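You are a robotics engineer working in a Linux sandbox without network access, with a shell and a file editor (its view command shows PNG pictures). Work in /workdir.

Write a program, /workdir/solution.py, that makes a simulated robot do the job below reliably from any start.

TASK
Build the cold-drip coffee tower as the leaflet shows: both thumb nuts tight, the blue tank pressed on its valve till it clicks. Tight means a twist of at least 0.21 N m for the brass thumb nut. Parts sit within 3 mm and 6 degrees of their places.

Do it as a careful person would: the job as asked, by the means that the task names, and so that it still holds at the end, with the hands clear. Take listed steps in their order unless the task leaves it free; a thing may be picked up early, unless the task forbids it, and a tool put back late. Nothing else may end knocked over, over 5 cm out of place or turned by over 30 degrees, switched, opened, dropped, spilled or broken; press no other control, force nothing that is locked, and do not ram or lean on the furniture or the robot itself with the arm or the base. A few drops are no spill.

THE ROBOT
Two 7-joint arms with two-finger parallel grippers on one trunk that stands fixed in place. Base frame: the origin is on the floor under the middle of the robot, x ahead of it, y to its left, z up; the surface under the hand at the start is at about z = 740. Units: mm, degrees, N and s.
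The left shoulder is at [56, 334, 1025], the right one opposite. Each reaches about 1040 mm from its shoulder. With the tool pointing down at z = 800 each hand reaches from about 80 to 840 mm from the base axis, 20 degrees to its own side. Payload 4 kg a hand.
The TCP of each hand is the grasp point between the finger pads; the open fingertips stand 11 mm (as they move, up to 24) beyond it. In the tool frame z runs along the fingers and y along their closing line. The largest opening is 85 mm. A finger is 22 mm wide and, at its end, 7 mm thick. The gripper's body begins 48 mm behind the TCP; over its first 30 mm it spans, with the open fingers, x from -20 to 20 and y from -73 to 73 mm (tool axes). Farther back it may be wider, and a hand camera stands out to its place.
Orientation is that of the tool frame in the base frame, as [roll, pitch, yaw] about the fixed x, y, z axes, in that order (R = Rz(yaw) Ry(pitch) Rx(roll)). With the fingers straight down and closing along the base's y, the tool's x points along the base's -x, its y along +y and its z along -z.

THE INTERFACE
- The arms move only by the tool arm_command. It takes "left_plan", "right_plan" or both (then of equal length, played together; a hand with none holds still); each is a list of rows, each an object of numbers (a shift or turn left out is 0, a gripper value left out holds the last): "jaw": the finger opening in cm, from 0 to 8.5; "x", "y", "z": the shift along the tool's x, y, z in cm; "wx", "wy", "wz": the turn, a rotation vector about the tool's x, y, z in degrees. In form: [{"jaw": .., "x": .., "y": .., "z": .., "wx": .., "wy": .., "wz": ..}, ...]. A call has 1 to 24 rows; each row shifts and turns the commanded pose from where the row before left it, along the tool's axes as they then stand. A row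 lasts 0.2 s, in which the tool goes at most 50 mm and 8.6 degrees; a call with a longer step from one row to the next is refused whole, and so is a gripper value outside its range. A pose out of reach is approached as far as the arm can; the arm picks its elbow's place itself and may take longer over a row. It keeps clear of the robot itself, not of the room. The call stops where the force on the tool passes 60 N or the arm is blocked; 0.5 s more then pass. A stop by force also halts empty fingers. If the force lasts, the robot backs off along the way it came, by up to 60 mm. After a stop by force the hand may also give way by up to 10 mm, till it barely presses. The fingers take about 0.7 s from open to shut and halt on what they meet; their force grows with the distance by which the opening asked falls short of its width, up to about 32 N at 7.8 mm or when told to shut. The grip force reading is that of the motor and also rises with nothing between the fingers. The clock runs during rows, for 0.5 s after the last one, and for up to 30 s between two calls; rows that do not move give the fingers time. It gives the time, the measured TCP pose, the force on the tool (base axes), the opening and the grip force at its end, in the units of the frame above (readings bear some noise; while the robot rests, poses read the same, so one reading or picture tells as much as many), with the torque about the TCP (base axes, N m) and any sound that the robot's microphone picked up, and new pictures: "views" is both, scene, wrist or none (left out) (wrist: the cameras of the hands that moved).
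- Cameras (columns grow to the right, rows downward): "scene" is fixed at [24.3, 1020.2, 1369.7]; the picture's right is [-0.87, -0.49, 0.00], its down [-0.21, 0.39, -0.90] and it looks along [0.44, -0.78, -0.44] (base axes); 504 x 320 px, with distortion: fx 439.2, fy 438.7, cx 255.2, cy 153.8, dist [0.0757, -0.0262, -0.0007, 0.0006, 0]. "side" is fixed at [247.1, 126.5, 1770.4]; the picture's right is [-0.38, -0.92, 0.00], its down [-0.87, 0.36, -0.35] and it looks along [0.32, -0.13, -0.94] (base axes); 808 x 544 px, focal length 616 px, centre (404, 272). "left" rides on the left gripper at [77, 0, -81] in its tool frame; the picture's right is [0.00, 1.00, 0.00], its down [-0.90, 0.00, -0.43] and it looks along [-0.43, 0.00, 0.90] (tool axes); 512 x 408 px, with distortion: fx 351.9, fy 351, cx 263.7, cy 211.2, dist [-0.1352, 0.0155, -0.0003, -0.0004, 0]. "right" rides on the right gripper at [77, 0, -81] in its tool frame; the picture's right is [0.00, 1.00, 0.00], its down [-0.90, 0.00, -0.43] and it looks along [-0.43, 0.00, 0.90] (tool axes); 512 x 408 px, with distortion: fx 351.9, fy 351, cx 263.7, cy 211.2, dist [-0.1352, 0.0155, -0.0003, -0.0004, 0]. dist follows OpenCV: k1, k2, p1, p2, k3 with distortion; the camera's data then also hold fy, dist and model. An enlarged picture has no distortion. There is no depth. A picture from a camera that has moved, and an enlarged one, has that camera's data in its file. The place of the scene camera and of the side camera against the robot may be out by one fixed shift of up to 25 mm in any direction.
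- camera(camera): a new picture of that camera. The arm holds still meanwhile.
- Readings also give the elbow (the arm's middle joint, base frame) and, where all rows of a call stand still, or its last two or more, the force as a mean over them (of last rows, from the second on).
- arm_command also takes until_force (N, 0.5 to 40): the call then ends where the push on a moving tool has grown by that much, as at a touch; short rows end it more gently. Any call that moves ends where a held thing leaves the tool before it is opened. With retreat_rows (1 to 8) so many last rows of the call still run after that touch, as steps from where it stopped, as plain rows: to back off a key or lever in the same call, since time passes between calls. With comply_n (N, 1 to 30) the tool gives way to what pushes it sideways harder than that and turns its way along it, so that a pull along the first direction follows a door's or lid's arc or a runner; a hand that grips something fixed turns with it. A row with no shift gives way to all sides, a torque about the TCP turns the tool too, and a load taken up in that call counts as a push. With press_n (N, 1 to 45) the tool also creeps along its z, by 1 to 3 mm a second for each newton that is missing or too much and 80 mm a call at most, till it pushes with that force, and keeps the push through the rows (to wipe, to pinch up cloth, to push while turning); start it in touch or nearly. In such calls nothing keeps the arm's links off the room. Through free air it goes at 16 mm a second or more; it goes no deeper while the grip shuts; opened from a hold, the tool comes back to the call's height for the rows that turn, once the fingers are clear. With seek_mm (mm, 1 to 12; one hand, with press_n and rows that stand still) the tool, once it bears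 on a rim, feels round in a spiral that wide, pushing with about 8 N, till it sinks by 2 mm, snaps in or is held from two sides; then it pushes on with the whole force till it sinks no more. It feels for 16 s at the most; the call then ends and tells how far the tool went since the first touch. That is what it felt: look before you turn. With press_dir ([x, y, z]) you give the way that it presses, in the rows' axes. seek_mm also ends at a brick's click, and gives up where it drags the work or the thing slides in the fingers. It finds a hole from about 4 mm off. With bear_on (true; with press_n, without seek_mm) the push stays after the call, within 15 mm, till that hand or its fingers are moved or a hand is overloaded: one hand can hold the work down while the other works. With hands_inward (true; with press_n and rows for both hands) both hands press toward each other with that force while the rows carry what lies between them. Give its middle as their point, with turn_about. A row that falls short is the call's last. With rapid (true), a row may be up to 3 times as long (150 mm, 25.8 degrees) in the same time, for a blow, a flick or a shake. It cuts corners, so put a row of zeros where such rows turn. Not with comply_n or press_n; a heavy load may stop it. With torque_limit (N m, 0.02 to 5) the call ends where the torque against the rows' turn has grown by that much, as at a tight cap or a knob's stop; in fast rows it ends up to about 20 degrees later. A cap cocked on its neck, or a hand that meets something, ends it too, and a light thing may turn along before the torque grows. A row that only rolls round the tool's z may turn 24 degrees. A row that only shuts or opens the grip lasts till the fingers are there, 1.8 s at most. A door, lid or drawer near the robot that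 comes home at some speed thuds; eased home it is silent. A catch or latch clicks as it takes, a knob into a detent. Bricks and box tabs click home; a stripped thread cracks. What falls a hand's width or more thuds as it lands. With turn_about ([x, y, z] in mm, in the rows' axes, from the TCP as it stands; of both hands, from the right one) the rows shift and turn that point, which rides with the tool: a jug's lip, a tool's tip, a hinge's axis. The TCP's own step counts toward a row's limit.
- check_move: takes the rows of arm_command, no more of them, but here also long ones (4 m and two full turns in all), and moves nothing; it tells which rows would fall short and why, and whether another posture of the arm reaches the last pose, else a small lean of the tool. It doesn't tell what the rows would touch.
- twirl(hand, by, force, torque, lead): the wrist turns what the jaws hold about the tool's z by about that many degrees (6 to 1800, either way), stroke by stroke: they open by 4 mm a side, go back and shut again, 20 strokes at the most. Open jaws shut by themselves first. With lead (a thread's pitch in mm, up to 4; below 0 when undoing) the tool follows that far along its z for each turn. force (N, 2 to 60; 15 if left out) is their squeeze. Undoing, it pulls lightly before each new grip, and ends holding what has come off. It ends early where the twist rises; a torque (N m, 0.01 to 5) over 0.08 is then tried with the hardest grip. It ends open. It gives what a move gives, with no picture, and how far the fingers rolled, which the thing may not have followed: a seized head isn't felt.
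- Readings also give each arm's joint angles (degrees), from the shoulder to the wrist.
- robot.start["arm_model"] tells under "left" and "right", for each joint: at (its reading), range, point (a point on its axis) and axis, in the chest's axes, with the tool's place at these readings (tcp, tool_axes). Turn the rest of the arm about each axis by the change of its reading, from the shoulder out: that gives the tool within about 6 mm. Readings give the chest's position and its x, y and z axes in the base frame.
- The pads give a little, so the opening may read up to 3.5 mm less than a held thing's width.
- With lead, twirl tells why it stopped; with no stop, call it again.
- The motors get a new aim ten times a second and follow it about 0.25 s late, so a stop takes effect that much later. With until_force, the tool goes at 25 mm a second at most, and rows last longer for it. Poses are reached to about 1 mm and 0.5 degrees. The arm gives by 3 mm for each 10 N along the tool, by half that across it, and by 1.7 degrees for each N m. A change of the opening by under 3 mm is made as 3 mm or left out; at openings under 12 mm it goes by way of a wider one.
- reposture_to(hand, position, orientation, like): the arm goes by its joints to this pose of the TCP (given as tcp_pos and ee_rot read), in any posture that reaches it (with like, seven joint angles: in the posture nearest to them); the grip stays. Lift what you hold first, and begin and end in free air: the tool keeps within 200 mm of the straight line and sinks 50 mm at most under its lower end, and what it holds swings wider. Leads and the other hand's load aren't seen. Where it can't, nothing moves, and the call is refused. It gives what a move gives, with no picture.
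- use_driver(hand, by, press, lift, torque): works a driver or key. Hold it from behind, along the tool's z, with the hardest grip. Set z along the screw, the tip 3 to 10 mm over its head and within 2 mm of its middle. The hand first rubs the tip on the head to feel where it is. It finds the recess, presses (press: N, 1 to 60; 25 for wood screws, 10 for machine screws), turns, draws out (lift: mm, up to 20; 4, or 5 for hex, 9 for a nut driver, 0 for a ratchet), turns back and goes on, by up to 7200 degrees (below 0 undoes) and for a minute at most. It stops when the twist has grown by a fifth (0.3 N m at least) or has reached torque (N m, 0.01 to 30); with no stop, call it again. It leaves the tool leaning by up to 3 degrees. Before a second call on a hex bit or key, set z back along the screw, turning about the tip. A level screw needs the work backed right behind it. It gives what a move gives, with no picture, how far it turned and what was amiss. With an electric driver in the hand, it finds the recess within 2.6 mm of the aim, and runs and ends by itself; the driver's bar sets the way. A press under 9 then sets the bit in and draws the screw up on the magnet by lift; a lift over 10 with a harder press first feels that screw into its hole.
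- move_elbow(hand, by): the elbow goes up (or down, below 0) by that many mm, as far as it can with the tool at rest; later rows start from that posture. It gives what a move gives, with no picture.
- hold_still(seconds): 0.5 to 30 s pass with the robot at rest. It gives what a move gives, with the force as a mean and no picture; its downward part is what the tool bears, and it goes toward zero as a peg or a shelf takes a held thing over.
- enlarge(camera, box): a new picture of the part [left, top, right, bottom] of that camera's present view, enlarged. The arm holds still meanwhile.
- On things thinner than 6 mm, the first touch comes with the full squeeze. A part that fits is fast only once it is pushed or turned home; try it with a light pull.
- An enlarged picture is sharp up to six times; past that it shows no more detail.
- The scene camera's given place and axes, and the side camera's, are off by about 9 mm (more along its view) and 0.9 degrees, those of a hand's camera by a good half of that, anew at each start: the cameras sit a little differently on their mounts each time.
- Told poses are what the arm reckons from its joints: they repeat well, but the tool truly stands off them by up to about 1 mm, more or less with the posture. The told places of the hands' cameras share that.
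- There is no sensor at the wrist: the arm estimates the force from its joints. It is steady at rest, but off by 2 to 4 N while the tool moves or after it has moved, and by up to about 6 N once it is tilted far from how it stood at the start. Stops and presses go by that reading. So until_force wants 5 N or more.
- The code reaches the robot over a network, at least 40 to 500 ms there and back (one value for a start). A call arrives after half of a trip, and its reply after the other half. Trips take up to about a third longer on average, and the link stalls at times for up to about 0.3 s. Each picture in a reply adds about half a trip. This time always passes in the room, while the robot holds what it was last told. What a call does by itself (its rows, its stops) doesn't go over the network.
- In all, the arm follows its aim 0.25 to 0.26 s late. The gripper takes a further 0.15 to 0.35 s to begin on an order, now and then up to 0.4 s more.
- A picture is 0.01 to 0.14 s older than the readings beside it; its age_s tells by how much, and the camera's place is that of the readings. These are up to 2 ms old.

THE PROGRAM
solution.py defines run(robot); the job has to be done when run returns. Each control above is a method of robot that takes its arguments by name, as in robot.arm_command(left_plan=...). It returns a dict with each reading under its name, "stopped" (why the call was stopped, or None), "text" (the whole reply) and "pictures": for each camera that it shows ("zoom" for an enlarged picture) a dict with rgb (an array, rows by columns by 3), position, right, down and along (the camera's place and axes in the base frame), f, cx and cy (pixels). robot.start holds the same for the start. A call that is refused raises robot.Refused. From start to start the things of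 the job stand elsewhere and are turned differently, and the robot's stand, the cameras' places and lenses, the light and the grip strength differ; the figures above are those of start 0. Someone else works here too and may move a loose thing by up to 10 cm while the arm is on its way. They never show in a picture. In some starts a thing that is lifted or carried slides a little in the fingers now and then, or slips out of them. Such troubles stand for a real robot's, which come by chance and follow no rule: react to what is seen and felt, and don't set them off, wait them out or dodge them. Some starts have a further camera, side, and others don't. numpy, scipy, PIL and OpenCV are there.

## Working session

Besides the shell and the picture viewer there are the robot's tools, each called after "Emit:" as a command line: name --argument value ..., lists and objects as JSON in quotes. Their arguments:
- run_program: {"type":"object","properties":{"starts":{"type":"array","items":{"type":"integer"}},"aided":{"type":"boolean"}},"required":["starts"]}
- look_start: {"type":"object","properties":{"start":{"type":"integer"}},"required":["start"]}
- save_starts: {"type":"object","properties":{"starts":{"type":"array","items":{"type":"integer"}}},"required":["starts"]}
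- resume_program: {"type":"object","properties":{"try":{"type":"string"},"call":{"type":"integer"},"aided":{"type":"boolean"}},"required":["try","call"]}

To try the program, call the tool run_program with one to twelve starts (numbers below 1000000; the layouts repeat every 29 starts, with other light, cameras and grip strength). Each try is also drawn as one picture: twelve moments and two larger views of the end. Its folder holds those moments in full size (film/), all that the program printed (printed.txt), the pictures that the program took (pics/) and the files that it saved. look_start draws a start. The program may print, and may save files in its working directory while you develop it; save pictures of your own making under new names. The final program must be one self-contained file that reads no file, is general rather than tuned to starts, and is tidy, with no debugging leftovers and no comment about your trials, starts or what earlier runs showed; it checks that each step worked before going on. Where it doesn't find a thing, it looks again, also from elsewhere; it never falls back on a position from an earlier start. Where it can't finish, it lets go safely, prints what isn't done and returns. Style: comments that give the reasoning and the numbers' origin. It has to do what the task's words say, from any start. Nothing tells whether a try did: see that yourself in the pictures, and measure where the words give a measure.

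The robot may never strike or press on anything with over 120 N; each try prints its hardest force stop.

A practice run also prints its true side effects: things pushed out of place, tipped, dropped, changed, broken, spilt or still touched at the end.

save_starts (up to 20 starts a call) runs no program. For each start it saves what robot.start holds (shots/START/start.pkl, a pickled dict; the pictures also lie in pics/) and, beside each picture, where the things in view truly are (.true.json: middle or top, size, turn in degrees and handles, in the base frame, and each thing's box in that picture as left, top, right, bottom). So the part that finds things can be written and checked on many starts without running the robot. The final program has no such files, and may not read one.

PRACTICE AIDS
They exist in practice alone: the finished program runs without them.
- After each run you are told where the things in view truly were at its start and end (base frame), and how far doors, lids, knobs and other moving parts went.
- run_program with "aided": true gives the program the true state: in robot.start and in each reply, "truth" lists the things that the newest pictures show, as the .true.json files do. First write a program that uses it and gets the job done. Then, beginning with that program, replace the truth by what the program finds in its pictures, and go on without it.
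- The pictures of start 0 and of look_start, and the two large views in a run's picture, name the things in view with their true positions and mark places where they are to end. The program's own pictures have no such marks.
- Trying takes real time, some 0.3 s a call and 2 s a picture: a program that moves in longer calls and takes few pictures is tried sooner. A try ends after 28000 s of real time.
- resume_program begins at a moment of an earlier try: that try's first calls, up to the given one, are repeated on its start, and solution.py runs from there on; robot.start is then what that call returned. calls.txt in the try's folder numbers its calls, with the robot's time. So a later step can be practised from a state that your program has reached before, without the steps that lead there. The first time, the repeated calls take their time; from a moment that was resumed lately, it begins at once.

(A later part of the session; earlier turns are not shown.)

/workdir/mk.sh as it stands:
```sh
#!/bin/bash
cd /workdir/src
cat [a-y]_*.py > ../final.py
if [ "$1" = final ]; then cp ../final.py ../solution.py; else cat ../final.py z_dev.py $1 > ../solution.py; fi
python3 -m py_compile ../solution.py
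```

```bash
cd /workdir; sed -n 1,330p src/f_job.py
```

```text
# --------------------------------------------------------------------- job

# The leaflet's steps: part, what it sits in or on, and its place along the base.
STEPS = (("carafe", "base", 0), ("funnel", "carafe", 0), ("dark board", "base", 0),
         ("cup", "dark board", 0), ("filter", "cup", 0), ("spreader", "cup", 0),
         ("pale board", "base", 0), ("nut", "pale board", -POST), ("nut", "pale board", POST),
         ("valve", "pale board", 0), ("tank", "valve", 0), ("lid", "tank", 0))
FOUND = 0.5      # the least edge match of a thing that is there
DOWNWARD = 25.5  # the pitch at which the camera looks straight down

# Places for each hand's downward pictures, y to its own side. The second round looks
# between the first, behind whatever the fingers and posts hid.
ROUNDS = (((465, 400), (735, 400), (735, 130), (465, 130)),
          ((600, 0), (380, 265), (380, 530), (620, 530), (620, 265)))


class Job:
    def __init__(self, robot):
        readings = dict(robot.start)
        self.robot = robot
        self.arms = [Arm(robot, name, readings) for name in ("left", "right")]
        self.things = []  # all that stands on the table or in the tower
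        self.tower = []   # the seated parts
        self.area = None  # half-planes round the things as first found: table for certain
        self.mishaps = []  # the arm and its pose, for each time that something went wrong

    def named(self, name):
        return next(thing for thing in self.things if thing.name == name)

    def loose(self, name):
        return next(thing for thing in self.others(*self.tower) if thing.name == name)

    @property
    def base(self):
        return self.named("base")

    def others(self, *things):
        return [thing for thing in self.things if thing not in things]

    # ------------------------------------------------------------- moving

    def rest_pose(self, arm):
        return np.array([420, 500 * arm.side, 1090, 15 * arm.side, 0], float)

    def travel(self, arm, goal, jaw=None):
        """Goes to a pose, or to the nearest one above it that is safe to move in.

        The way curves round the shoulder, keeps the wrist from winding up, and is no
        higher than it has to be, so that a part that slips has little to fall.
        """
        for other in self.arms:
            if other is not arm and np.linalg.norm(other.place - self.rest_pose(other)[:3]) > 60:
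                self.route(other, self.rest_pose(other))
        # The elbow drifts in long runs of rows, away from where the planner counts on it.
        if not arm.load and np.linalg.norm(arm.reading("elbow") - posture(arm.side, arm.pose)[2]) > 110:
            self.route(arm, self.rest_pose(arm))
            arm.reposture(self.rest_pose(arm))
        self.route(arm, goal, jaw)

    def withdraw(self, arm):
        """Goes straight up till hand and load are clear of everything."""
        pose = arm.pose[None]
        points = arm_points(arm.side, pose, [arm.opening], arm.load_points())
        rise = safe_height(points, pose, self.others(arm.load))[0] - pose[0, 2]
        stopped = rise > 4 and arm.shift(rise * UP, speed=12 if arm.load else 25)
        if stopped:
            raise Trouble(f"the {arm.name} arm stopped on its way up: {stopped}")

    def route(self, arm, goal, jaw=None):
        self.withdraw(arm)
        start, shoulder = arm.pose, np.array([58, 335 * arm.side])
        ends = [[np.linalg.norm(pose[:2] - shoulder), arm.bearing(pose), wrap(pose[3] - arm.bearing(pose)), pose[4]]
                for pose in (start, goal)]
        radius, bearing, twist, pitch = np.linspace(*ends, 40).T
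        load = arm.load_points()
        things = self.others(arm.load)
        for _ in range(6):
            path = np.c_[shoulder + radius[:, None] * heading(bearing)[:, :2],
                         np.full(40, goal[2]), bearing + twist, pitch]
            points = arm_points(arm.side, path, (arm.opening, jaw or arm.opening), load)
            z = safe_height(points, path, things)
            z[0], z[-1] = max(z[0], start[2]), max(z[-1], goal[2])
            z = np.minimum(np.maximum.accumulate(z), np.maximum.accumulate(z[::-1])[::-1])
            run = np.append(0, np.cumsum(np.linalg.norm(np.diff(path[:, :2], axis=0), axis=1)))
            path[:, 2] = (z - abs(run - run[:, None])).max(1)  # no steeper than 45 degrees
            excess = posture(arm.side, path)[1] - MAX_STRETCH
            if excess.max() < 1:
                break
            radius -= 1.1 * np.maximum(excess, 0)
        stopped = arm.follow([np.r_[start[:3], path[0, 3:]], *path], jaw=jaw)
        if stopped:
            raise Trouble(f"the {arm.name} arm stopped on its way: {stopped}")

    # ------------------------------------------------------------- looking

    def missing(self):
        wanted = Counter(["base"] + [step[0] for step in STEPS])
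        return list((wanted - Counter(thing.name for thing in self.things)).elements())

    def survey(self, hints=()):
        """Finds all that is not yet built in, afresh; hints are places where a lost part may be."""
        before, views = self.things, []
        for stations in ROUNDS:
            for arm in self.arms:
                for x, y in stations:
                    self.travel(arm, np.array([x, y * arm.side, 1080, 0, DOWNWARD]), jaw=85)
                    views.append(arm.look())
            things = [find_leaflet(views)]
            things += [self.base, *self.tower] if self.tower else find_things(views, ["base"], things)
            wanted = [step[0] for step in STEPS[len(self.tower):]]
            self.things = things + find_things(views, wanted + ["tube"], things)
            if not self.missing():
                break
        if all(arm.mount.any() for arm in self.arms):
            # From above, a part that has moved may look the same upside down.
            for part in self.others(*self.tower):
                if part.kind.sections and not any(
                        old.name == part.name and np.linalg.norm(old.place - part.place) < 15 for old in before):
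                    self.things.remove(part)
                    self.inspect(part.name, part.place)
            for name in self.missing():
                spots = [spot for spot in odd_spots(views, self.things, 12) if self.inset(spot[None]) > -70]
                any(self.inspect(name, place) for place in [*spots[:2], *hints, *spots[2:5]] if KINDS[name].sections)
        if self.missing():
            raise Trouble(f"the {' and the '.join(self.missing())} cannot be found")

    def inspect(self, name, place):
        """Looks closely, from three sides, for a round part in any position; True if it is there."""
        arm, views = self.arms[int(place[1] < 0)], []
        azimuth = arm.bearing(place)
        for back, aside in ((35, 0), (110, 85), (110, -85)):
            spot = place + 95 * UP - back * heading(azimuth) + aside * heading(azimuth + 90)
            self.travel(arm, np.r_[spot, azimuth, DOWNWARD], jaw=85)
            view = arm.look(Thing(name, place, np.eye(3)).corners(), 35)
            views.append(view.hide([body for thing in self.others(*self.tower) if thing.kind.sections
                                    for body in thing.bodies()]))
        part, match = best_rest(views, name, place)
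        if part.tilt < 6:
            height = part.place[2] - TABLE
            part = standing(name, part.place, height=height * (height > 3))
        if match > FOUND:
            self.things.append(part)
        return match > FOUND

    def update(self, arm, thing, span):
        """Corrects a standing thing's place from a look at it; returns its edge match."""
        view = arm.look(thing.edges(arm.to_world(arm.lens_place))[0], span + 3).hide(arm.held().bodies() if arm.load else [])
        if thing.kind.oblong or thing.fallen:
            found, match = fit([view], thing, SLIDE_TURN, [span, span, span / 2])
        else:
            found, match = fit([view], thing, SLIDE, [span, span])
        if match < FOUND:
            raise Trouble(f"the {thing.name} is not where it should be")
        thing.place, thing.axes = found.place, found.axes
        return match

    def measure_posts(self, arm, azimuth):
        """Places the base by its two posts, with the hand turned as it will work there."""
        posts = [post_of(self.base, along) for along in (-POST, POST)]
        for post in posts:
            self.travel(arm, np.r_[post.place + 255 * UP - 25 * heading(azimuth), azimuth, 0], jaw=85)
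            self.update(arm, post, 6)
        line = posts[1].place - posts[0].place
        if abs(np.linalg.norm(line) - 2 * POST) > 1.5:
            raise Trouble("the posts are not seen clearly")
        self.base.place = posts[0].place + line / 2
        self.base.axes = spin(angle_about(heading(0), line, UP) * UP)

    def calibrate(self, arm):
        """Finds the camera's true mount from sights of one part from all sides.

        The told mount is some millimetres out, and the parts have 0.5 mm of play.
        """
        def handiness(thing):
            return (abs(np.linalg.norm(thing.place[:2] - [58, 335 * arm.side]) - 500)
                    + max(0, 260 - np.linalg.norm(thing.place - self.base.place)))

        for attempt in range(4):
            marks = [thing for thing in self.things if thing.name in ("funnel", "spreader", "cup", "tank", "lid")]
            mark, views = sorted(marks, key=handiness)[attempt // 2], []
            for twist, height, back, aside in CALIBRATION_POSES:
                azimuth = arm.bearing(mark.place) + twist
                place = mark.place + height * UP - back * heading(azimuth) + aside * heading(azimuth + 90)
                self.travel(arm, np.append(place, [azimuth, 0]), jaw=85)
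                views.append(arm.look(mark.corners(), 16))
            if solve_mount(arm, mark, views):
                return
            self.survey()
        raise Trouble(f"the {arm.name} camera could not be calibrated")

    # ------------------------------------------------------------ planning

    def wariness(self, arm, place, azimuths):
        """A cost that keeps a hand from repeating a move that went wrong."""
        return sum(5.0 * (abs(wrap(azimuths - pose[3])) < 20) for who, pose in self.mishaps
                   if who is arm and np.linalg.norm(pose[:2] - place[:2]) < 40)

    def rate(self, thing, ignored, touched=(), askew=0.0):
        ratings = {arm: rate_grips(arm.side, thing, self.others(*ignored), touched, askew) for arm in self.arms}
        return {arm: (azimuths, costs + self.wariness(arm, thing.place, azimuths))
                for arm, (azimuths, costs) in ratings.items()}

    def rate_picks(self, part):
        """A board that no hand can take square, being too far off, is taken askew."""
        for askew in (0, 12, 22):
            ratings = self.rate(part, [part], self.under(part), askew)
            if not part.kind.oblong or any(np.isfinite(costs).any() for _, costs in ratings.values()):
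                break
        return ratings

    def under(self, part):
        return [thing for thing in self.others(part) if part.corners()[:, 2].min() > TABLE + 3 and thing.overlaps(part)]

    def inset(self, points):
        """How far sets of points stay inside the area that is known to be table."""
        return -(points[..., :2] @ self.area[:, :2].T + self.area[:, 2]).max((-1, -2))

    def free_spots(self, part, keep_off=()):
        """Places on the table with room for a part, and a score that favours near and roomy ones."""
        spots = grid(spaced(340, 800, 20), spaced(-600, 600, 20), spaced(0, 150, 30) if part.kind.oblong else [0])
        rim = standing(part.name, (0, 0)).footing()
        points = rim @ spin(spots[:, 2:] * UP).transpose(0, 2, 1) + (spots * [1, 1, 0])[:, None]
        gaps = np.minimum(60, self.inset(points) + 14)
        for thing in [*self.others(part), *keep_off]:
            inside = np.linalg.norm(spots[:, :2] - thing.place[:2], axis=1) < 50
            gaps = np.minimum(gaps, np.where(inside, 0, next(thing.gaps(points))[0].min(1)))
        score = np.linalg.norm(spots[:, :2] - part.place[:2], axis=1) / 15 - gaps
        return spots[gaps > 14], score[gaps > 14]

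    def plan_relay(self, part, starts, onward=None, keep_off=()):
        """A move to a free spot; with onward, to one from which that move can be made."""
        spots, score = self.free_spots(part, keep_off)
        for ratings, lean in ((starts, 90), onward or (starts, 90)):
            cheapest = np.full(len(spots), np.inf)
            for arm, (_, costs) in ratings.items():
                for pitch in PITCHES[np.isfinite(costs.min(1)) & (PITCHES <= lean)]:
                    poses = np.c_[spots[:, :2], np.full(len(spots), TABLE + 120), arm.bearing(spots), np.full(len(spots), pitch)]
                    cheapest = np.minimum(cheapest, strain(arm.side, poses))
            score += 20 * cheapest
        best = Move(np.inf)
        for x, y, yaw in spread_out(spots, score, 14):
            spot = standing(part.name, (x, y), yaw)
            there = self.rate(spot, [part])
            move = best_move(starts, there, spot)
            if onward:
                move.cost += best_move(there, onward[0], None, onward[1]).cost
            best = min(best, move, key=lambda m: m.cost)
        return best

    def plan_lay(self, arm, part, tilt, pitch):
        """The best spot and azimuth for laying a fallen part down at that tilt with that pitch."""
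        spots, score = self.free_spots(part)
        score += abs(np.linalg.norm(spots[:, :2] - [58, 335 * arm.side], axis=1) - 480) / 8
        goals = [lying(part.name, spot, azimuth, tilt) for spot in spread_out(spots, score, 8) for azimuth in range(0, 360, 30)]
        costs = np.array([np.linalg.norm(goal.place - part.place) / 100 for goal in goals])
        # There has to be room for the start of the next swing too.
        for needed in [pitch] + [SWING[-2] if tilt > 0 else SWING[0]] * bool(tilt):
            poses = np.array([grip_pose(goal, goal.yaw, needed) for goal in goals]).reshape(-1, 5)
            costs += rate_poses(arm.side, poses, [part.width, open_width(part)], self.others(part))
        return min(zip(costs, goals), key=lambda option: option[0], default=(np.inf, part))

    def plan_turn(self, part):
        """The move that brings a fallen part nearest to upright.

        The closing line lies across the part, so its tilt changes as much as the hand's
        pitch. If it lies badly for that, it is first laid down in a better place.
        """
        foot, on_end = -part.axes[:, 2], part.tilt > 170
        turns = np.arange(0, 360, 15) if on_end else np.array([0, 180])
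        azimuths, pitches = grid(angle_about(heading(0), foot * [1, 1, 0], UP) + turns, SWING).T
        signs = np.sign(pitches if on_end else heading(azimuths) @ foot)
        picks = {arm: self.wariness(arm, part.middle, azimuths) + rate_poses(
            arm.side, grip_pose(part, azimuths, pitches), [part.width, open_width(part)],
            self.others(part), self.under(part)) for arm in self.arms}
        moves = [Move(np.inf)]
        for tilt in (0, *part.kind.rests):
            ends = pitches + signs * (tilt - part.tilt)
            for arm, costs in picks.items():
                costs = np.where((ends > SWING[0] - 2) & (ends < SWING[-1] + 2), costs, np.inf)
                for i in np.argsort(costs + abs(ends) / 12)[:min(3, np.isfinite(costs).sum())]:
                    cost, goal = self.plan_lay(arm, part, signs[i] * tilt, ends[i])
                    moves.append(Move(costs[i] + cost, arm, pitches[i], azimuths[i], goal.yaw, goal))
            if any(np.isfinite(move.cost) for move in moves):
                break
        return min(moves, key=lambda move: move.cost)

    def plan(self, part, seat, holder):
        """The next move of a part: into its seat, or to a spot from where that is possible."""
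        if part.fallen:
            return self.plan_turn(part)
        starts, ends = self.rate_picks(part), self.rate(seat, [part], [holder])
        move = best_move(starts, ends, seat, part.kind.lean)
        if move.cost > 12:
            relay = self.plan_relay(part, starts, (ends, part.kind.lean))
            if relay.cost + 3 < move.cost:
                move = relay
        return move

    # ------------------------------------------------------ pick and place

    def approach(self, part, move):
        """Brings the open fingers down round a part, after a look from above."""
        arm, turn = move.arm, move.azimuth - part.yaw
        self.travel(arm, grip_pose(part, move.azimuth, move.pitch), jaw=open_width(part, skew(part, move.azimuth)))
        self.update(arm, part, 6)
        pose = grip_pose(part, part.yaw + turn, move.pitch)
        arm.move_to(np.r_[pose[:2], arm.place[2], pose[3:]])
        if arm.move_to(pose, speed=10, until_force=12):
            raise Trouble(f"the hand met something on its way down to the {part.name}")

    def shut(self, arm, part):
        arm.set_jaw(0)
        if abs(arm.opening - part.width + 1) > 3.5:  # the pads give by about 1 mm
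            raise Trouble(f"the fingers shut to {arm.opening} mm on the {part.name}")

    def pick(self, part, move):
        arm, turn = move.arm, move.azimuth - part.yaw
        self.approach(part, move)
        self.update(arm, part, 3)
        arm.settle(grip_pose(part, part.yaw + turn, move.pitch))
        self.shut(arm, part)
        swing = skew(part, arm.pose[3])
        part.axes = spin(swing * UP) @ part.axes
        # On the table its height is known, which pins its place in the hand better than
        # its size in the picture does. The difference serves for the sights in the air.
        arm.match = self.update(arm, part, 3 + abs(swing) / 2)
        arm.load = part
        arm.note_hold(part)
```

```bash
cd /workdir; sed -n 330,600p src/f_job.py; cat src/z_dev.py; cat dev/lg.sh dev/rec.py
```

```text
        arm.note_hold(part)
        free = fit([arm.look(part.corners(), 8)], part, np.eye(6)[:3], [0.5] * 3)[0]
        arm.bias = (free.place - part.place) @ arm.axes
        self.withdraw(arm)

    def check_hold(self, arm):
        """Measures how the load lies in the fingers; it may have slid or swung."""
        held, (x, y, z) = arm.held(), arm.axes.T
        twists = np.block([[np.array([x, z, 0 * y, y, 0 * y]), np.array([0 * y, 0 * y, y, 0 * y, z])]])
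        view = arm.look(held.corners(), 10)
        found, match = fit([view], held, SLIDE, [1, 1])
        if match > 0.7 * arm.match and np.linalg.norm(found.place - held.place) < 0.7 and not held.kind.oblong:
            return
        held.place = held.place + arm.axes @ arm.bias
        for spans in ([1, 1, 1], [6, 8, 10], [12, 18, 25]):
            found = fit([view], held, twists[:3], spans)[0]
            count = 5 if held.kind.oblong else 4
            found, match = fit([view], found, twists[:count], [0.5] * count)
            if match > 0.8 * arm.match:
                break
        if match < 0.6 * arm.match:
            raise Trouble(f"the {held.name} is not seen clearly in the fingers")
        found.place = found.place - arm.axes @ arm.bias
        arm.note_hold(found)

    def pose_for(self, arm, goal, azimuth):
        """The pose at which the load is at the goal, tilted as the goal is."""
        place, axes = arm.hold
        pitch = np.arctan2(axes[0, 2], -axes[2, 2]) + np.arctan2(-heading(azimuth) @ goal.axes[:, 2], goal.axes[2, 2])
        pose = np.array([0, 0, 0, azimuth, wrap(np.degrees(pitch))])
        pose[3] -= skew(goal, Thing(goal.name, place, tool_axes(pose) @ axes).yaw)
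        pose[:3] = goal.place - tool_axes(pose) @ place
        return pose

    def lower(self, arm, pose, lead):
        """Lowers the load till it bears; returns how far it then is above the pose."""
        arm.settle(moved(pose, (lead + 4) * UP))
        force = 7  # the least that the arm's force estimate can tell from its own friction
        for _ in range(4):
            before = arm.place[2]
            arm.shift((pose[2] - 6 - before) * UP, speed=2.5, until_force=force)
            short = arm.place[2] - pose[2]
            if short < 2 or (before - arm.place[2] < 1 and (short > lead - 3 or force > 7)):
                break
            if short < lead - 3:  # in its guide but sticking
                force = 13
        if not arm.holding:
            raise Trouble(f"the {arm.load.name} left the fingers")
        return short

    def hover(self, arm, goal, azimuth, lead):
        """Brings the load just over its goal; returns the pose that puts it there."""
        self.travel(arm, moved(self.pose_for(arm, goal, azimuth), (lead + 8) * UP))
        self.check_hold(arm)
        pose = self.pose_for(arm, goal, azimuth)
        arm.move_to(np.r_[pose[:2], arm.place[2], pose[3:]])
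        if arm.move_to(moved(pose, (lead + 8) * UP), speed=10, until_force=12):
            raise Trouble(f"the {goal.name} met something on its way down")
        return pose

    def let_go(self, arm):
        part, arm.load = arm.load, None
        arm.set_jaw(part.width + (4 if part.width < 14 else 12))  # little room round the filter in its cup
        self.withdraw(arm)

    def relay(self, part, move):
        """Carries a part to another place on the table."""
        arm = move.arm
        self.pick(part, move)
        lead = 14 * part.fallen  # after a swing, the pads' corners may touch first
        pose = self.hover(arm, move.goal, move.end_azimuth, lead)
        if not -4 < self.lower(arm, pose, lead) < 4 + lead:
            raise Trouble(f"the {part.name} did not meet the table")
        part.place, part.axes = move.goal.place, move.goal.axes
        self.let_go(arm)
        if part.fallen:
            self.things.remove(part)
            if not self.inspect(part.name, np.append(part.middle[:2], TABLE)):
                self.survey()

    def put_back(self, arm, azimuth):
        """Takes the load back to where it was picked, the one place known to be free."""
        self.withdraw(arm)
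        pose = self.pose_for(arm, arm.load, azimuth)
        self.travel(arm, moved(pose, 25 * UP))
        arm.move_to(moved(pose, 25 * UP), speed=10, until_force=12)
        self.lower(arm, pose, 20)
        self.let_go(arm)

    @contextmanager
    def recovering(self, part, move):
        """After trouble with a move, empties the hand and finds out how things stand."""
        try:
            yield
        except Trouble as trouble:
            print(f"Looking again: {trouble}.")
            arm = move.arm
            self.mishaps.append((arm, arm.pose))
            if arm.holding:
                with suppress(Trouble):
                    self.put_back(arm, move.azimuth)
            if arm.holding:
                raise
            self.things, arm.load = self.others(part), None
            arm.set_jaw(min(85, arm.opening + 6))
            self.withdraw(arm)
            self.survey([move.goal.place] if move.goal else [])

    # ------------------------------------------------------------ assembly

    def seat_on(self, name, holder, along):
        return standing(name, holder.to_world([along, 0, 0]), holder.yaw, KINDS[name].seat)

    def insert(self, move, holder, along):
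        """Puts the load into its seat, judged by the depth at which it bears."""
        arm, part = move.arm, move.arm.load
        kind = part.kind
        for attempt in range(2):
            if not kind.oblong:
                # Held back a little, the load leaves the camera a view of its seat.
                pose = self.pose_for(arm, self.seat_on(part.name, holder, along), move.end_azimuth)
                self.travel(arm, moved(pose, (kind.lead + 50) * UP - 35 * heading(pose[3])))
                self.update(arm, holder, 5)
            seat = self.seat_on(part.name, holder, along)
            pose = self.hover(arm, seat, move.end_azimuth, kind.lead)
            short = self.lower(arm, pose, kind.lead)
            if abs(short) < (5 if part.name == "tank" else 3):
                break
            self.withdraw(arm)
        else:
            raise Trouble(f"the {part.name} does not go into its seat")
        part.place, part.axes = seat.place, seat.axes
        if part.name == "tank":
            self.press_home(arm)
        if part.name == "nut":
            self.tighten(arm, part)
        self.let_go(arm)
        self.update(arm, part, 3)
        self.tower.append(part)

    def press_home(self, arm):
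        arm.shift(-14 * UP, speed=1, until_force=30)

    def tighten(self, arm, nut):
        for _ in range(8):
            reply = arm.call("twirl", hand=arm.name, by=1800, force=15, torque=0.3, lead=1.1)
            if reply["stopped"]:
                break
        nut.place = nut.place - 7 * UP

    def install(self, name, holder_name, along):
        count = len(self.tower)
        for _ in range(14):
            part, holder = self.loose(name), self.named(holder_name)
            seat = self.seat_on(name, holder, along)
            move = self.plan(part, seat, holder)
            if not np.isfinite(move.cost):
                raise Trouble(f"no hand can bring the {name} to its place")
            with self.recovering(part, move):
                if move.goal is not seat:
                    self.relay(part, move)
                    continue
                if part.kind.oblong:  # a board in the hand hides the posts
                    self.measure_posts(move.arm, move.end_azimuth)
                self.pick(part, move)
                self.insert(move, holder, along)
            if len(self.tower) > count:
                return
        raise Trouble(f"the {name} could not be put in place")

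    # ----------------------------------------------------- the base's place

    def stretches(self, base):
        """How far the nearer arm has to stretch for upright work on each post and between them."""
        spots = base.to_world([[x, 0, 260] for x in (-POST, 0, POST)])
        return np.min([posture(arm.side, np.c_[spots, np.zeros((3, 2))])[1] for arm in self.arms], 0)

    def plan_drag(self):
        """The drag that does most for the reach: its move, the post, its stages and the parts in its way."""
        def excess(base):
            return np.maximum(self.stretches(base) - MAX_STRETCH + 18, 0).sum()

        base, options = self.base, []
        for along, pull, swing in grid([-POST, POST], spaced(0, 150, 15), spaced(-42, 42, 6)):
            stages = barrow_stages(base, np.sign(along), pull, swing)
            if excess(stages[-1]) < 0.8 * excess(base) and self.inset(stages[-1].place[None]) > 0:
                swept = np.vstack([stage.footing() for stage in stages[1:]])
                gaps = {thing: next(thing.gaps(swept))[0].min() for thing in self.others(base)}
                blockers = [thing for thing, gap in gaps.items() if gap < 12]
                if not {"tube", "leaflet"} & {thing.name for thing in blockers}:
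                    cost = 5 * excess(stages[-1]) + pull + 2 * abs(swing) + 80 * len(blockers)
                    options.append((cost, along, stages, blockers))
        for _, along, stages, blockers in sorted(options, key=lambda option: option[0])[:40]:
            posts, moves = [post_of(stage, along) for stage in stages], [Move(np.inf)]
            for arm in self.arms:
                azimuths, costs = rate_grips(arm.side, posts[0], self.things)
                costs += rate_grips(arm.side, posts[-1], [*self.others(base), stages[-1]])[1]
                i, j = np.unravel_index(costs.argmin(), costs.shape)
                moves.append(Move(costs[i, j], arm, PITCHES[i], azimuths[j]))
            move = min(moves, key=lambda m: m.cost)
            if move.arm:
                return move, posts, stages, blockers
        raise Trouble("the base is too far off to build on, and cannot be drawn nearer")

    def drag_base(self, move, posts, goal):
        """Draws the base along by one post.

        Dragged flat at that height it would tip over. With 7 mm of lift, of which the
        arm's give takes about 4, the hand bears that end and the far edge trails.
        """
        arm = move.arm
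        path = [grip_pose(post, move.azimuth + wrap(post.yaw - posts[0].yaw), move.pitch) for post in posts]
        self.approach(posts[0], move)
        self.shut(arm, posts[0])
        path = np.array(path) - path[0] + arm.pose
        if arm.follow([path[0], *moved(path, 7 * UP), path[-1]], speed=4):
            raise Trouble("the base does not slide")
        self.base.place, self.base.axes = goal.place, goal.axes
        arm.set_jaw(open_width(posts[0]))
        self.withdraw(arm)
        self.survey()

    def bring_base_in_reach(self):
        """The nuts need an upright hand, which reaches less far than a leaning one."""
        for _ in range(12):
            if self.stretches(self.base).max() < MAX_STRETCH - 5:
                return
            move, posts, stages, blockers = self.plan_drag()
            if blockers:
                move = self.plan_relay(blockers[0], self.rate_picks(blockers[0]), keep_off=stages)
                if move.arm is None:
                    raise Trouble(f"there is no room to put the {blockers[0].name} out of the base's way")
            with self.recovering(blockers[0] if blockers else None, move):
                if blockers:
                    self.relay(blockers[0], move)
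                else:
                    self.drag_base(move, posts, stages[-1])
        raise Trouble("the base could not be drawn into reach")

    def build(self):
        for arm in self.arms:
            arm.move_to(np.r_[400, 400 * arm.side, 1130, arm.pose[3:]])
        for arm in self.arms:
            arm.reposture(self.rest_pose(arm))
        self.survey()
        self.area = ConvexHull(np.vstack([t.footing()[:, :2] for t in self.things if t.name != "leaflet"])).equations
        for arm in self.arms:
            self.calibrate(arm)
        self.survey()  # now to about 2 mm
        self.bring_base_in_reach()
        for step in STEPS:
            self.install(*step)
        for arm in self.arms:
            self.travel(arm, self.rest_pose(arm))


def run(robot):
    Job(robot).build()


# ---- development hooks
import os, pickle, builtins, inspect, time as _time
_LOG = open('log.txt', 'w') if os.path.exists('.link') else None
np.set_printoptions(precision=2, suppress=True, linewidth=220)
def log(*a): builtins.print(*a, file=_LOG, flush=True)
def print(*a): log(f"  !! #{_state['n']}", *a); builtins.print(str(a[0])[:110])
REC = dict(fits=[], survey=[]); TRUTH = {}; _state = dict(n=0, match=0)
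def _short(n): return {'dark shelf board': 'dark board', 'pale shelf board': 'pale board'}.get(n, n.split()[-1])
def _note(r):
    seen = {}
    for t in r.get('truth', []): seen.setdefault(_short(t['name']), []).append(t)
    for n, ts in seen.items():
        if n == 'nut' and len(ts) < 2:
            old = TRUTH.get(n, [])
            if len(old) == 2: old.sort(key=lambda o: np.linalg.norm(np.array(o['centre']) - ts[0]['centre'])); old[0] = ts[0]
            elif not old or np.linalg.norm(np.array(old[0]['centre']) - ts[0]['centre']) > 20: TRUTH[n] = old + ts
        else: TRUTH[n] = ts
class Spy:
    def __init__(s, robot): s._r = robot; s.start = robot.start; s.Refused = robot.Refused; _note(robot.start)
    def __getattr__(s, name):
        def f(**k):
            r = getattr(s._r, name)(**k); _state['n'] += 1; _note(r)
            if 'time' in r: _state['t'] = r['time']
            extra = [l for l in r['text'].split('\n') if l and not l.startswith(('stops so far', 'left_', 'right_', 'time', 'chest', 'left joints', 'right joints'))]
            if name not in ('enlarge', 'camera') and (extra or r['stopped']):
                h = k.get('hand') or ('left' if 'left_plan' in k else 'right')
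                log(f"      #{_state['n']} {name} {[e.replace('the force on the tool changed by as much as was asked', 'touch').split(';')[0] for e in extra]} F", r.get(h + '_contact_force'), r.get(h + '_moment'), r.get(h + '_tcp_pos'), r.get(h + '_width'))
            return r
        return f
def _err(thing):
    if thing.name == 'post' and 'base' in TRUTH:
        t = TRUTH['base'][0]; ts = [dict(t, centre=np.array(t['centre']) + x * heading(t['yaw'])) for x in (-70, 70)]
    else: ts = TRUTH.get(thing.name, [])
    if not ts: return None, None
    c = thing.to_world(UP * thing.kind.top / 2)
    t = min(ts, key=lambda t: np.linalg.norm(t['centre'] - c))
    return c - t['centre'], t
def _true(thing):
    e, t = _err(thing)
    return '' if t is None else f"err {e.round(1)} tilt {t['tilt']}" + (f" dyaw {wrap(2 * (thing.yaw - t['yaw'])) / 2:.1f}" if thing.kind.oblong else '')
def _pack(v): return dict(n=_state['n'], jpg=cv2.imencode('.jpg', v.rgb, [cv2.IMWRITE_JPEG_QUALITY, 97])[1], f=v.focal, c=v.centre, place=v.told_place, axes=v.told_axes, mount=v.arm.mount.copy(), clear=cv2.imencode('.png', v.clear.astype(np.uint8))[1], hand=v.arm.name)
_fit = fit
def fit(views, thing, twists, spans, *a, **k):
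    found, match = _fit(views, thing, twists, spans, *a, **k); self = views[0]
    if len(views) > 1 or a or k: return found, match
    fr = inspect.currentframe(); who = []
    while fr.f_back and len(who) < 5:
        fr = fr.f_back
        if fr.f_code.co_name != 'g': who.append(fr.f_code.co_name)
    if 'examine' not in who and 'best_rest' not in who and ('solve_mount' not in who or spans[0] == 1):
        ang = Rotation.from_matrix(found.axes @ thing.axes.T).as_rotvec(degrees=True)
        if who[0] not in ('solve_mount', 'check_hold', 'pick') and 'solve_mount' not in who: log(f"    #{_state['n']} fit {thing.name} {who[1] if who[0] == 'update' else who[0]} m={match:.2f} d={(found.place - thing.place).round(1)}" + (f" a={ang[2]:.2f}" if thing.kind.oblong else '') + f" {_true(found)}")
        _state['match'] = match
        REC['fits'].append(dict(_pack(self), who=who, name=thing.name, guess=(thing.place, thing.axes), found=(found.place, found.axes), match=match, twists=twists, spans=spans,
            tool=(self.arm.place, self.arm.axes), opening=self.arm.opening, truth=pickle.loads(pickle.dumps(TRUTH.get(thing.name if thing.name != 'post' else 'base')))))
    return found, match
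def _wrap(cls, name, after=None, before=None):
    f = getattr(cls, name)
    def g(self, *a, **k):
        if before: before(self, *a, **k)
        r = f(self, *a, **k)
        if after: after(self, r, *a, **k)
        return r
    setattr(cls, name, g)
_wrap(Job, 'install', before=lambda s, *a: log(f"== #{_state['n']} t={_state.get('t')} install", a))
_wrap(Job, 'plan', after=lambda s, m, part, seat, *a: m.arm and log(f"  plan {part.name} at {part.place[:2].round()} {m.arm.name} pitch {m.pitch} az {m.azimuth:.0f}->{m.end_azimuth:.0f} cost {m.cost:.1f}", '' if m.goal is seat else f'RELAY {m.goal.place[:2].round()} tilt {part.tilt:.0f}->{m.goal.tilt:.0f}'))
_wrap(Job, 'lower', after=lambda s, r, arm, pose, lead: log(f"  #{_state['n']} lower short {r:.1f} lateral {(arm.place[:2] - pose[:2]).round(1)} F {arm.reading('contact_force')}"))
def _route(s, r, arm, goal, jaw=None):
    j = np.array(arm.reading('joint angles')); d = j - posture(arm.side, arm.pose)[0]; e = arm.pose - goal; e[3] = wrap(e[3])
    if abs(e[[0, 1, 3, 4]]).max() > 4 or abs(d[[4, 5, 6]]).max() > 35: log(f"    #{_state['n']} route {arm.name} miss {e.round()} joints {j.round()} off {d.round()}")
_wrap(Job, 'route', after=_route)
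_wrap(Arm, 'settle', after=lambda s, r, pose: (np.hypot(*(s.place - pose[:3])[:2]) > 0.3) and log(f"    #{_state['n']} settle left {s.place - pose[:3]}"))
_wrap(Arm, 'reposture', before=lambda s, pose: log(f"    #{_state['n']} reposture {s.name} elbow off", (s.reading('elbow') - posture(s.side, s.pose)[2]).round()))
def _h0(s, arm): _state['hold'] = arm.hold
def _h1(s, r, arm):
    p, a = _state.pop('hold'); log(f"    #{_state['n']} hold {arm.load.name} m={_state['match']:.2f}/{arm.match:.2f} d={(arm.hold[0] - p).round(1)} a={Rotation.from_matrix(arm.hold[1] @ a.T).as_rotvec(degrees=True).round(1)} {_true(arm.held())}")
_wrap(Job, 'check_hold', before=_h0, after=_h1)
_wrap(Job, 'plan_drag', after=lambda s, r: log('  drag', s.base.place.round(), round(s.base.yaw), '->', r[2][-1].place.round(), round(r[2][-1].yaw), r[0].arm.name, r[0].pitch, round(r[0].azimuth), [t.name for t in r[3]]))
_wrap(Job, 'drag_base', after=lambda s, r, *a: log('  dragged to', s.base.place.round(), round(s.base.yaw)))
def _look(s, v, points=None, margin=0):
    if points is None: REC['survey'].append(dict(_pack(v), truth=pickle.loads(pickle.dumps(TRUTH))))
_wrap(Arm, 'look', after=_look)
def _surv(s, r, *a):
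    es = [(t.name, np.linalg.norm(_err(t)[0]).round(1)) for t in s.others(*s.tower) if t.name != 'leaflet' and _err(t)[1]]
    log(f"  survey #{_state['n']} worst", sorted(es, key=lambda e: -e[1])[:2], 'tube', [t.place[:2].round() for t in s.things if t.name == 'tube']); REC.setdefault('truth', pickle.loads(pickle.dumps(TRUTH)))
    REC.setdefault('maps', []).append((_state['n'], [(t.name, t.place, t.axes) for t in s.things]))
_wrap(Job, 'survey', after=_surv)
_br = best_rest
def best_rest(views, name, place):
    t, m = _br(views, name, place); log(f"  #{_state['n']} inspect {name} at {place.round()} m={m:.2f} tilt {t.tilt:.0f} low {t.corners()[:, 2].min() - TABLE:.1f} {_true(t)}")
    REC.setdefault('inspect', []).append(dict(n=_state['n'], name=name, place=place, views=[_pack(v) for v in views], truth=_err(t)[1])); return t, m
_sm = solve_mount
def solve_mount(arm, mark, views):
    ok = _sm(arm, mark, views)
    d = np.array([_fit([v], mark, np.eye(6)[:3], [1, 1, 1])[0].place - mark.place for v in views])
    log(f"  mount {arm.name} {ok} on {mark.name} {arm.mount} rms {np.sqrt((d ** 2).mean(0))} {_true(mark)}"); return ok
_run = run
def run(robot):
    try: _run(Spy(robot))
    except Exception:
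        import traceback; log('\n'.join(l for l in traceback.format_exc().split('\n') if not l.startswith('    ') and ' in g' not in l)[-700:]); builtins.print(traceback.format_exc().strip().split('\n')[-1][:200])
    log('end', _state['n'], _state['t'], {k: [(t['centre'], t['tilt']) for t in v] for k, v in TRUTH.items() if any(t['tilt'] > 2 for t in v)}); pickle.dump(REC, open('rec.pkl', 'wb'))
#!/bin/bash
# short digest of the logs of a run
for d in /workdir/runs/$1*; do echo "#### $(basename $d)"; grep -E "!!|dragged|inspect|== tip|tilt.*->|no plan|cannot|Error|^end|thud|left the tool.*F |False" $d/log.txt | grep -v "!!.*left the tool" | sed 's/stopped in //; s/the held thing left the tool/SLIP/; s/Looking again: //; s/ arm_command//; s/ F \[[^]]*\] \[[^]]*\]//' | uniq -f2 | cut -c1-${2:-150}; awk '/ hold /{ if ($0 !~ /d=\[ *-?0\. +-?0\. +-?0\. *\]/) print }' $d/log.txt | awk -F'err' '{split($2,a,/[][ ]+/); if (a[2]^2+a[3]^2>2.5 || a[4]^2>4 || $0 ~ /a=\[[^]]*[ -]([3-9]|[1-9][0-9])\./) print}' | cut -c1-150; done
import pickle,sys,glob,types,numpy as np,cv2
sys.path.insert(0,'/workdir')
import importlib, final as S
np.set_printoptions(precision=2,suppress=True,linewidth=220)
def load(run): return pickle.load(open(glob.glob(f'/workdir/runs/{run}/rec.pkl')[0],'rb'))
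def view(r,mount=None):
    v=S.View.__new__(S.View); v.rgb=cv2.imdecode(r['jpg'],1); v.focal=r['f']; v.centre=r['c']; v.told_place=r['place']; v.told_axes=r['axes']; v.fields={}
    v.clear=cv2.imdecode(r['clear'],0).astype(np.float32); v.arm=types.SimpleNamespace(mount=r.get('mount',np.zeros(6)) if mount is None else mount,name=r['hand']); return v
def draw(v,things,text=''):
    im=(v.rgb*(0.6+0.4*v.clear[...,None])).astype(np.uint8)[...,::-1].copy()
    for t in things:
        for u in v.project(t.edges(v.eye)[0]):
            if abs(u).max()<3000: cv2.circle(im,tuple((u*8).round().astype(int)),8,(0,255,0),-1,cv2.LINE_AA,3)
    cv2.putText(im,text,(4,18),0,0.55,(0,0,255),2); return im
def sheet(ims,cols=4,scale=1,out='/workdir/pics/a.png'):
    ims=ims+[0*ims[0]]*(-len(ims)%cols)
    cv2.imwrite(out,cv2.resize(np.vstack([np.hstack(ims[i:i+cols]) for i in range(0,len(ims),cols)]),None,fx=scale,fy=scale,interpolation=cv2.INTER_AREA))
if __name__=='__main__':
    ims=[]
    for a in sys.argv[1:]:
        run,ns=a.split(':'); R=load(run)
        for n in ns.split(','):
            r=[r for r in R['fits'] if r['n']==int(n)][-1]
            ims.append(draw(view(r),[S.Thing(r['name'],*r['found'])],f"{run} #{n} {r['match']:.2f}"))
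    sheet(ims,4,0.9)
```

```bash
cd /workdir; ./mk.sh; awk '/install \(.nut/{p=1} p' runs/017_start32/log.txt | cut -c1-220 | head -90; ls runs/017_start32; cat runs/017_start32/printed.txt | tail -30
```

```text
== #405 t=642.6 install ('nut', 'pale board', -70.0)
  plan nut at [ 603. -247.] right pitch 0 az 22->41 cost 4.5 
    #407 reposture right elbow off [ 58. 122.  -1.]
    #410 fit nut approach m=1.11 d=[-0.3  0.2  0. ] err [ 1.1 -0.3  0. ] tilt 0
    #413 fit nut pick m=0.89 d=[-0.   0.2  0. ] err [ 1. -0.  0.] tilt 0
    #416 fit nut pick m=0.75 d=[ 0.3 -1.   0. ] err [ 0.3 -1.   0. ] tilt 1
    #421 fit pale board insert m=1.69 d=[ 1.5 -0.9  0. ] a=-0.04 err [ 0.3 -0.8  0. ] tilt 0 dyaw -0.4
    #423 hold nut m=1.10/0.75 d=[0. 0. 0.] a=[0. 0. 0.] err [ 1.  -0.4  0.1] tilt 1
      #430 arm_command ['stopped in row 6 (right hand): touch'] F [0.8, 2.2, 1.7] [0.05, 0.25, 0.18] [601.9, 24.0, 981.9] 27.3
  #430 lower short 0.8 lateral [-0.3  0.8] F [0.8, 2.2, 1.7]
      #431 twirl ['fingers rolled: 880.0', 'strokes: 6'] F [1.7, -0.2, 1.8] [0.11, 0.28, 0.33] [601.9, 23.7, 978.6] 41.2
      #432 twirl ['fingers rolled: 730.0', 'strokes: 5'] F [0.9, -0.5, 0.4] [0.25, 0.02, 0.08] [600.9, 23.3, 976.6] 41.2
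      #433 twirl ['fingers rolled: 553.0', 'strokes: 6', 'stopped: the twist at the wrist rose to the torque asked for'] F [1.3, 0.9, 1.3] [0.01, 0.27, 0.11] [601.9, 23.6, 975.3] 41.2
    #436 fit nut insert m=0.92 d=[-0.3  0.7  0. ] err [ 0.4 -0.9  0. ] tilt 0
== #436 t=868.1 install ('nut', 'pale board', 70.0)
  plan nut at [486. -35.] left pitch 0 az -52->-34 cost 4.9 
    #439 fit nut approach m=1.14 d=[-1.1  1.4  0. ] err [-0.4  0.6  0. ] tilt 0
    #442 fit nut pick m=0.96 d=[0.1 0.2 0. ] err [-0.3  0.7  0. ] tilt 0
    #449 settle left [-0.38  0.79  0.16]
    #451 fit nut pick m=0.97 d=[0.7 0.8 0. ] err [-0.6  0.5  0. ] tilt 1
    #456 fit pale board insert m=1.49 d=[-2.1  1.5  0. ] a=-0.34 err [-0.9  0.7  0. ] tilt 0 dyaw 0.3
    #458 hold nut m=0.97/0.97 d=[0. 0. 0.] a=[0. 0. 0.] err [-0.3  0.8 -0.7] tilt 1
      #468 arm_command ['stopped in row 6 (left hand): touch'] F [-0.6, 0.5, 0.6] [-0.13, -0.1, -0.06] [679.0, 139.2, 982.3] 26.9
  #468 lower short 0.3 lateral [0.  0.5] F [-0.6, 0.5, 0.6]
      #469 twirl ['fingers rolled: 870.0', 'strokes: 6'] F [0.5, 0.0, 2.0] [-0.01, 0.03, 0.01] [679.7, 138.7, 979.5] 41.2
      #470 twirl ['fingers rolled: 720.0', 'strokes: 5'] F [0.5, -0.4, 2.2] [-0.1, 0.03, -0.03] [680.3, 138.6, 977.5] 41.2
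      #471 twirl ['fingers rolled: 579.0', 'strokes: 6', 'stopped: the twist at the wrist rose to the torque asked for'] F [-0.1, 0.5, 1.4] [-0.05, 0.07, -0.06] [679.9, 138.6, 976.3] 41.2
    #474 fit nut insert m=1.04 d=[0.5 0.4 0. ] err [-0.5  0.6  0. ] tilt 0
== #474 t=1105.8 install ('valve', 'pale board', 0)
  plan valve at [ 774. -310.] right pitch 20 az 8->40 cost 5.7 
    #477 fit valve approach m=1.38 d=[-0.2 -0.7  0. ] err [ 0.5 -0.6  0. ] tilt 0
    #480 fit valve pick m=1.30 d=[0.1 0.4 0. ] err [ 0.5 -0.3  0. ] tilt 0
    #487 settle left [-0.48  0.34 -0.37]
    #489 fit valve pick m=1.05 d=[ 0. -1.  0.] err [ 0.5 -1.2  0. ] tilt 1
    #494 fit pale board insert m=1.84 d=[ 1.4 -1.   0. ] a=0.08 err [ 0.5 -0.3  0. ] tilt 0 dyaw 0.4
    #496 hold valve m=1.51/1.05 d=[-2.2 -0.1 -0.2] a=[ 0.  -1.7 -0. ] err [-0.2 -1.5 -1.1] tilt 1
    #505 settle left [-0.14 -0.53 -0.39]
  #506 lower short -0.7 lateral [-0.   0.3] F [-1.2, 0.3, 6.9]
    #509 fit valve insert m=1.34 d=[0.4 0.3 0. ] err [ 0.9 -1.   0. ] tilt 0
== #509 t=1151.2 install ('tank', 'valve', 0)
  plan tank at [ 720. -121.] right pitch 20 az 30->40 cost 5.7 
    #512 fit tank approach m=2.09 d=[-0.1 -0.8  0. ] err [ 0.9 -0.9  0. ] tilt 0
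    #515 fit tank pick m=1.99 d=[-0.2  0.   0. ] err [ 0.7 -0.9  0. ] tilt 0
    #522 settle left [-0.39 -0.34  0.06]
    #524 fit tank pick m=2.01 d=[ 0.8 -0.5  0. ] err [ 0.5 -0.4  0. ] tilt 0
    #529 fit valve insert m=1.66 d=[-0.  -0.4  0. ] err [ 0.9 -1.4  0. ] tilt 0
    #531 hold tank m=2.16/2.01 d=[0. 0. 0.] a=[0. 0. 0.] err [ 1.2 -0.1  0.4] tilt 0
      #537 arm_command ['stopped in row 11 (right hand): touch'] F [-0.4, 1.8, 1.6] [-0.2, 0.15, -0.01] [638.0, 78.7, 1017.7] 56.7
  #537 lower short 1.3 lateral [-0.5 -0. ] F [-0.4, 1.8, 1.6]
    #541 fit tank insert m=1.08 d=[0.1 0.5 0. ] err [ 1.  -0.9 -1. ] tilt 0
== #541 t=1192.1 install ('lid', 'tank', 0)
  plan lid at [ 688. -232.] right pitch 20 az 22->40 cost 5.7 
    #544 fit lid approach m=1.97 d=[-0.4 -0.4  0. ] err [ 0.9 -1.1  0. ] tilt 0
    #547 fit lid pick m=1.77 d=[0.  0.1 0. ] err [ 0.9 -1.   0. ] tilt 0
    #549 fit lid pick m=1.53 d=[ 0.4 -1.1  0. ] err [ 0.3 -1.   0. ] tilt 0
    #554 fit tank insert m=2.16 d=[0.2 0.1 0. ] err [ 1.3 -0.8 -1. ] tilt 0
    #556 hold lid m=1.54/1.53 d=[0. 0. 0.] a=[0. 0. 0.] err [ 0.3 -1.3  0.5] tilt 0
      #566 arm_command ['stopped in row 7 (right hand): touch'] F [-0.6, 0.0, 0.9] [0.13, 0.05, 0.0] [638.1, 78.7, 1052.4] 16.0
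  #566 lower short 1.4 lateral [-0.3 -0.5] F [-0.6, 0.0, 0.9]
    #569 fit lid insert m=1.45 d=[-0.6 -0.6  0. ] err [ 0.7 -0.4 -1. ] tilt 0
end 572 1231.3 {}
calls.txt
film
film.png
log.txt
pics
printed.txt
rec.pkl
solution.py
```

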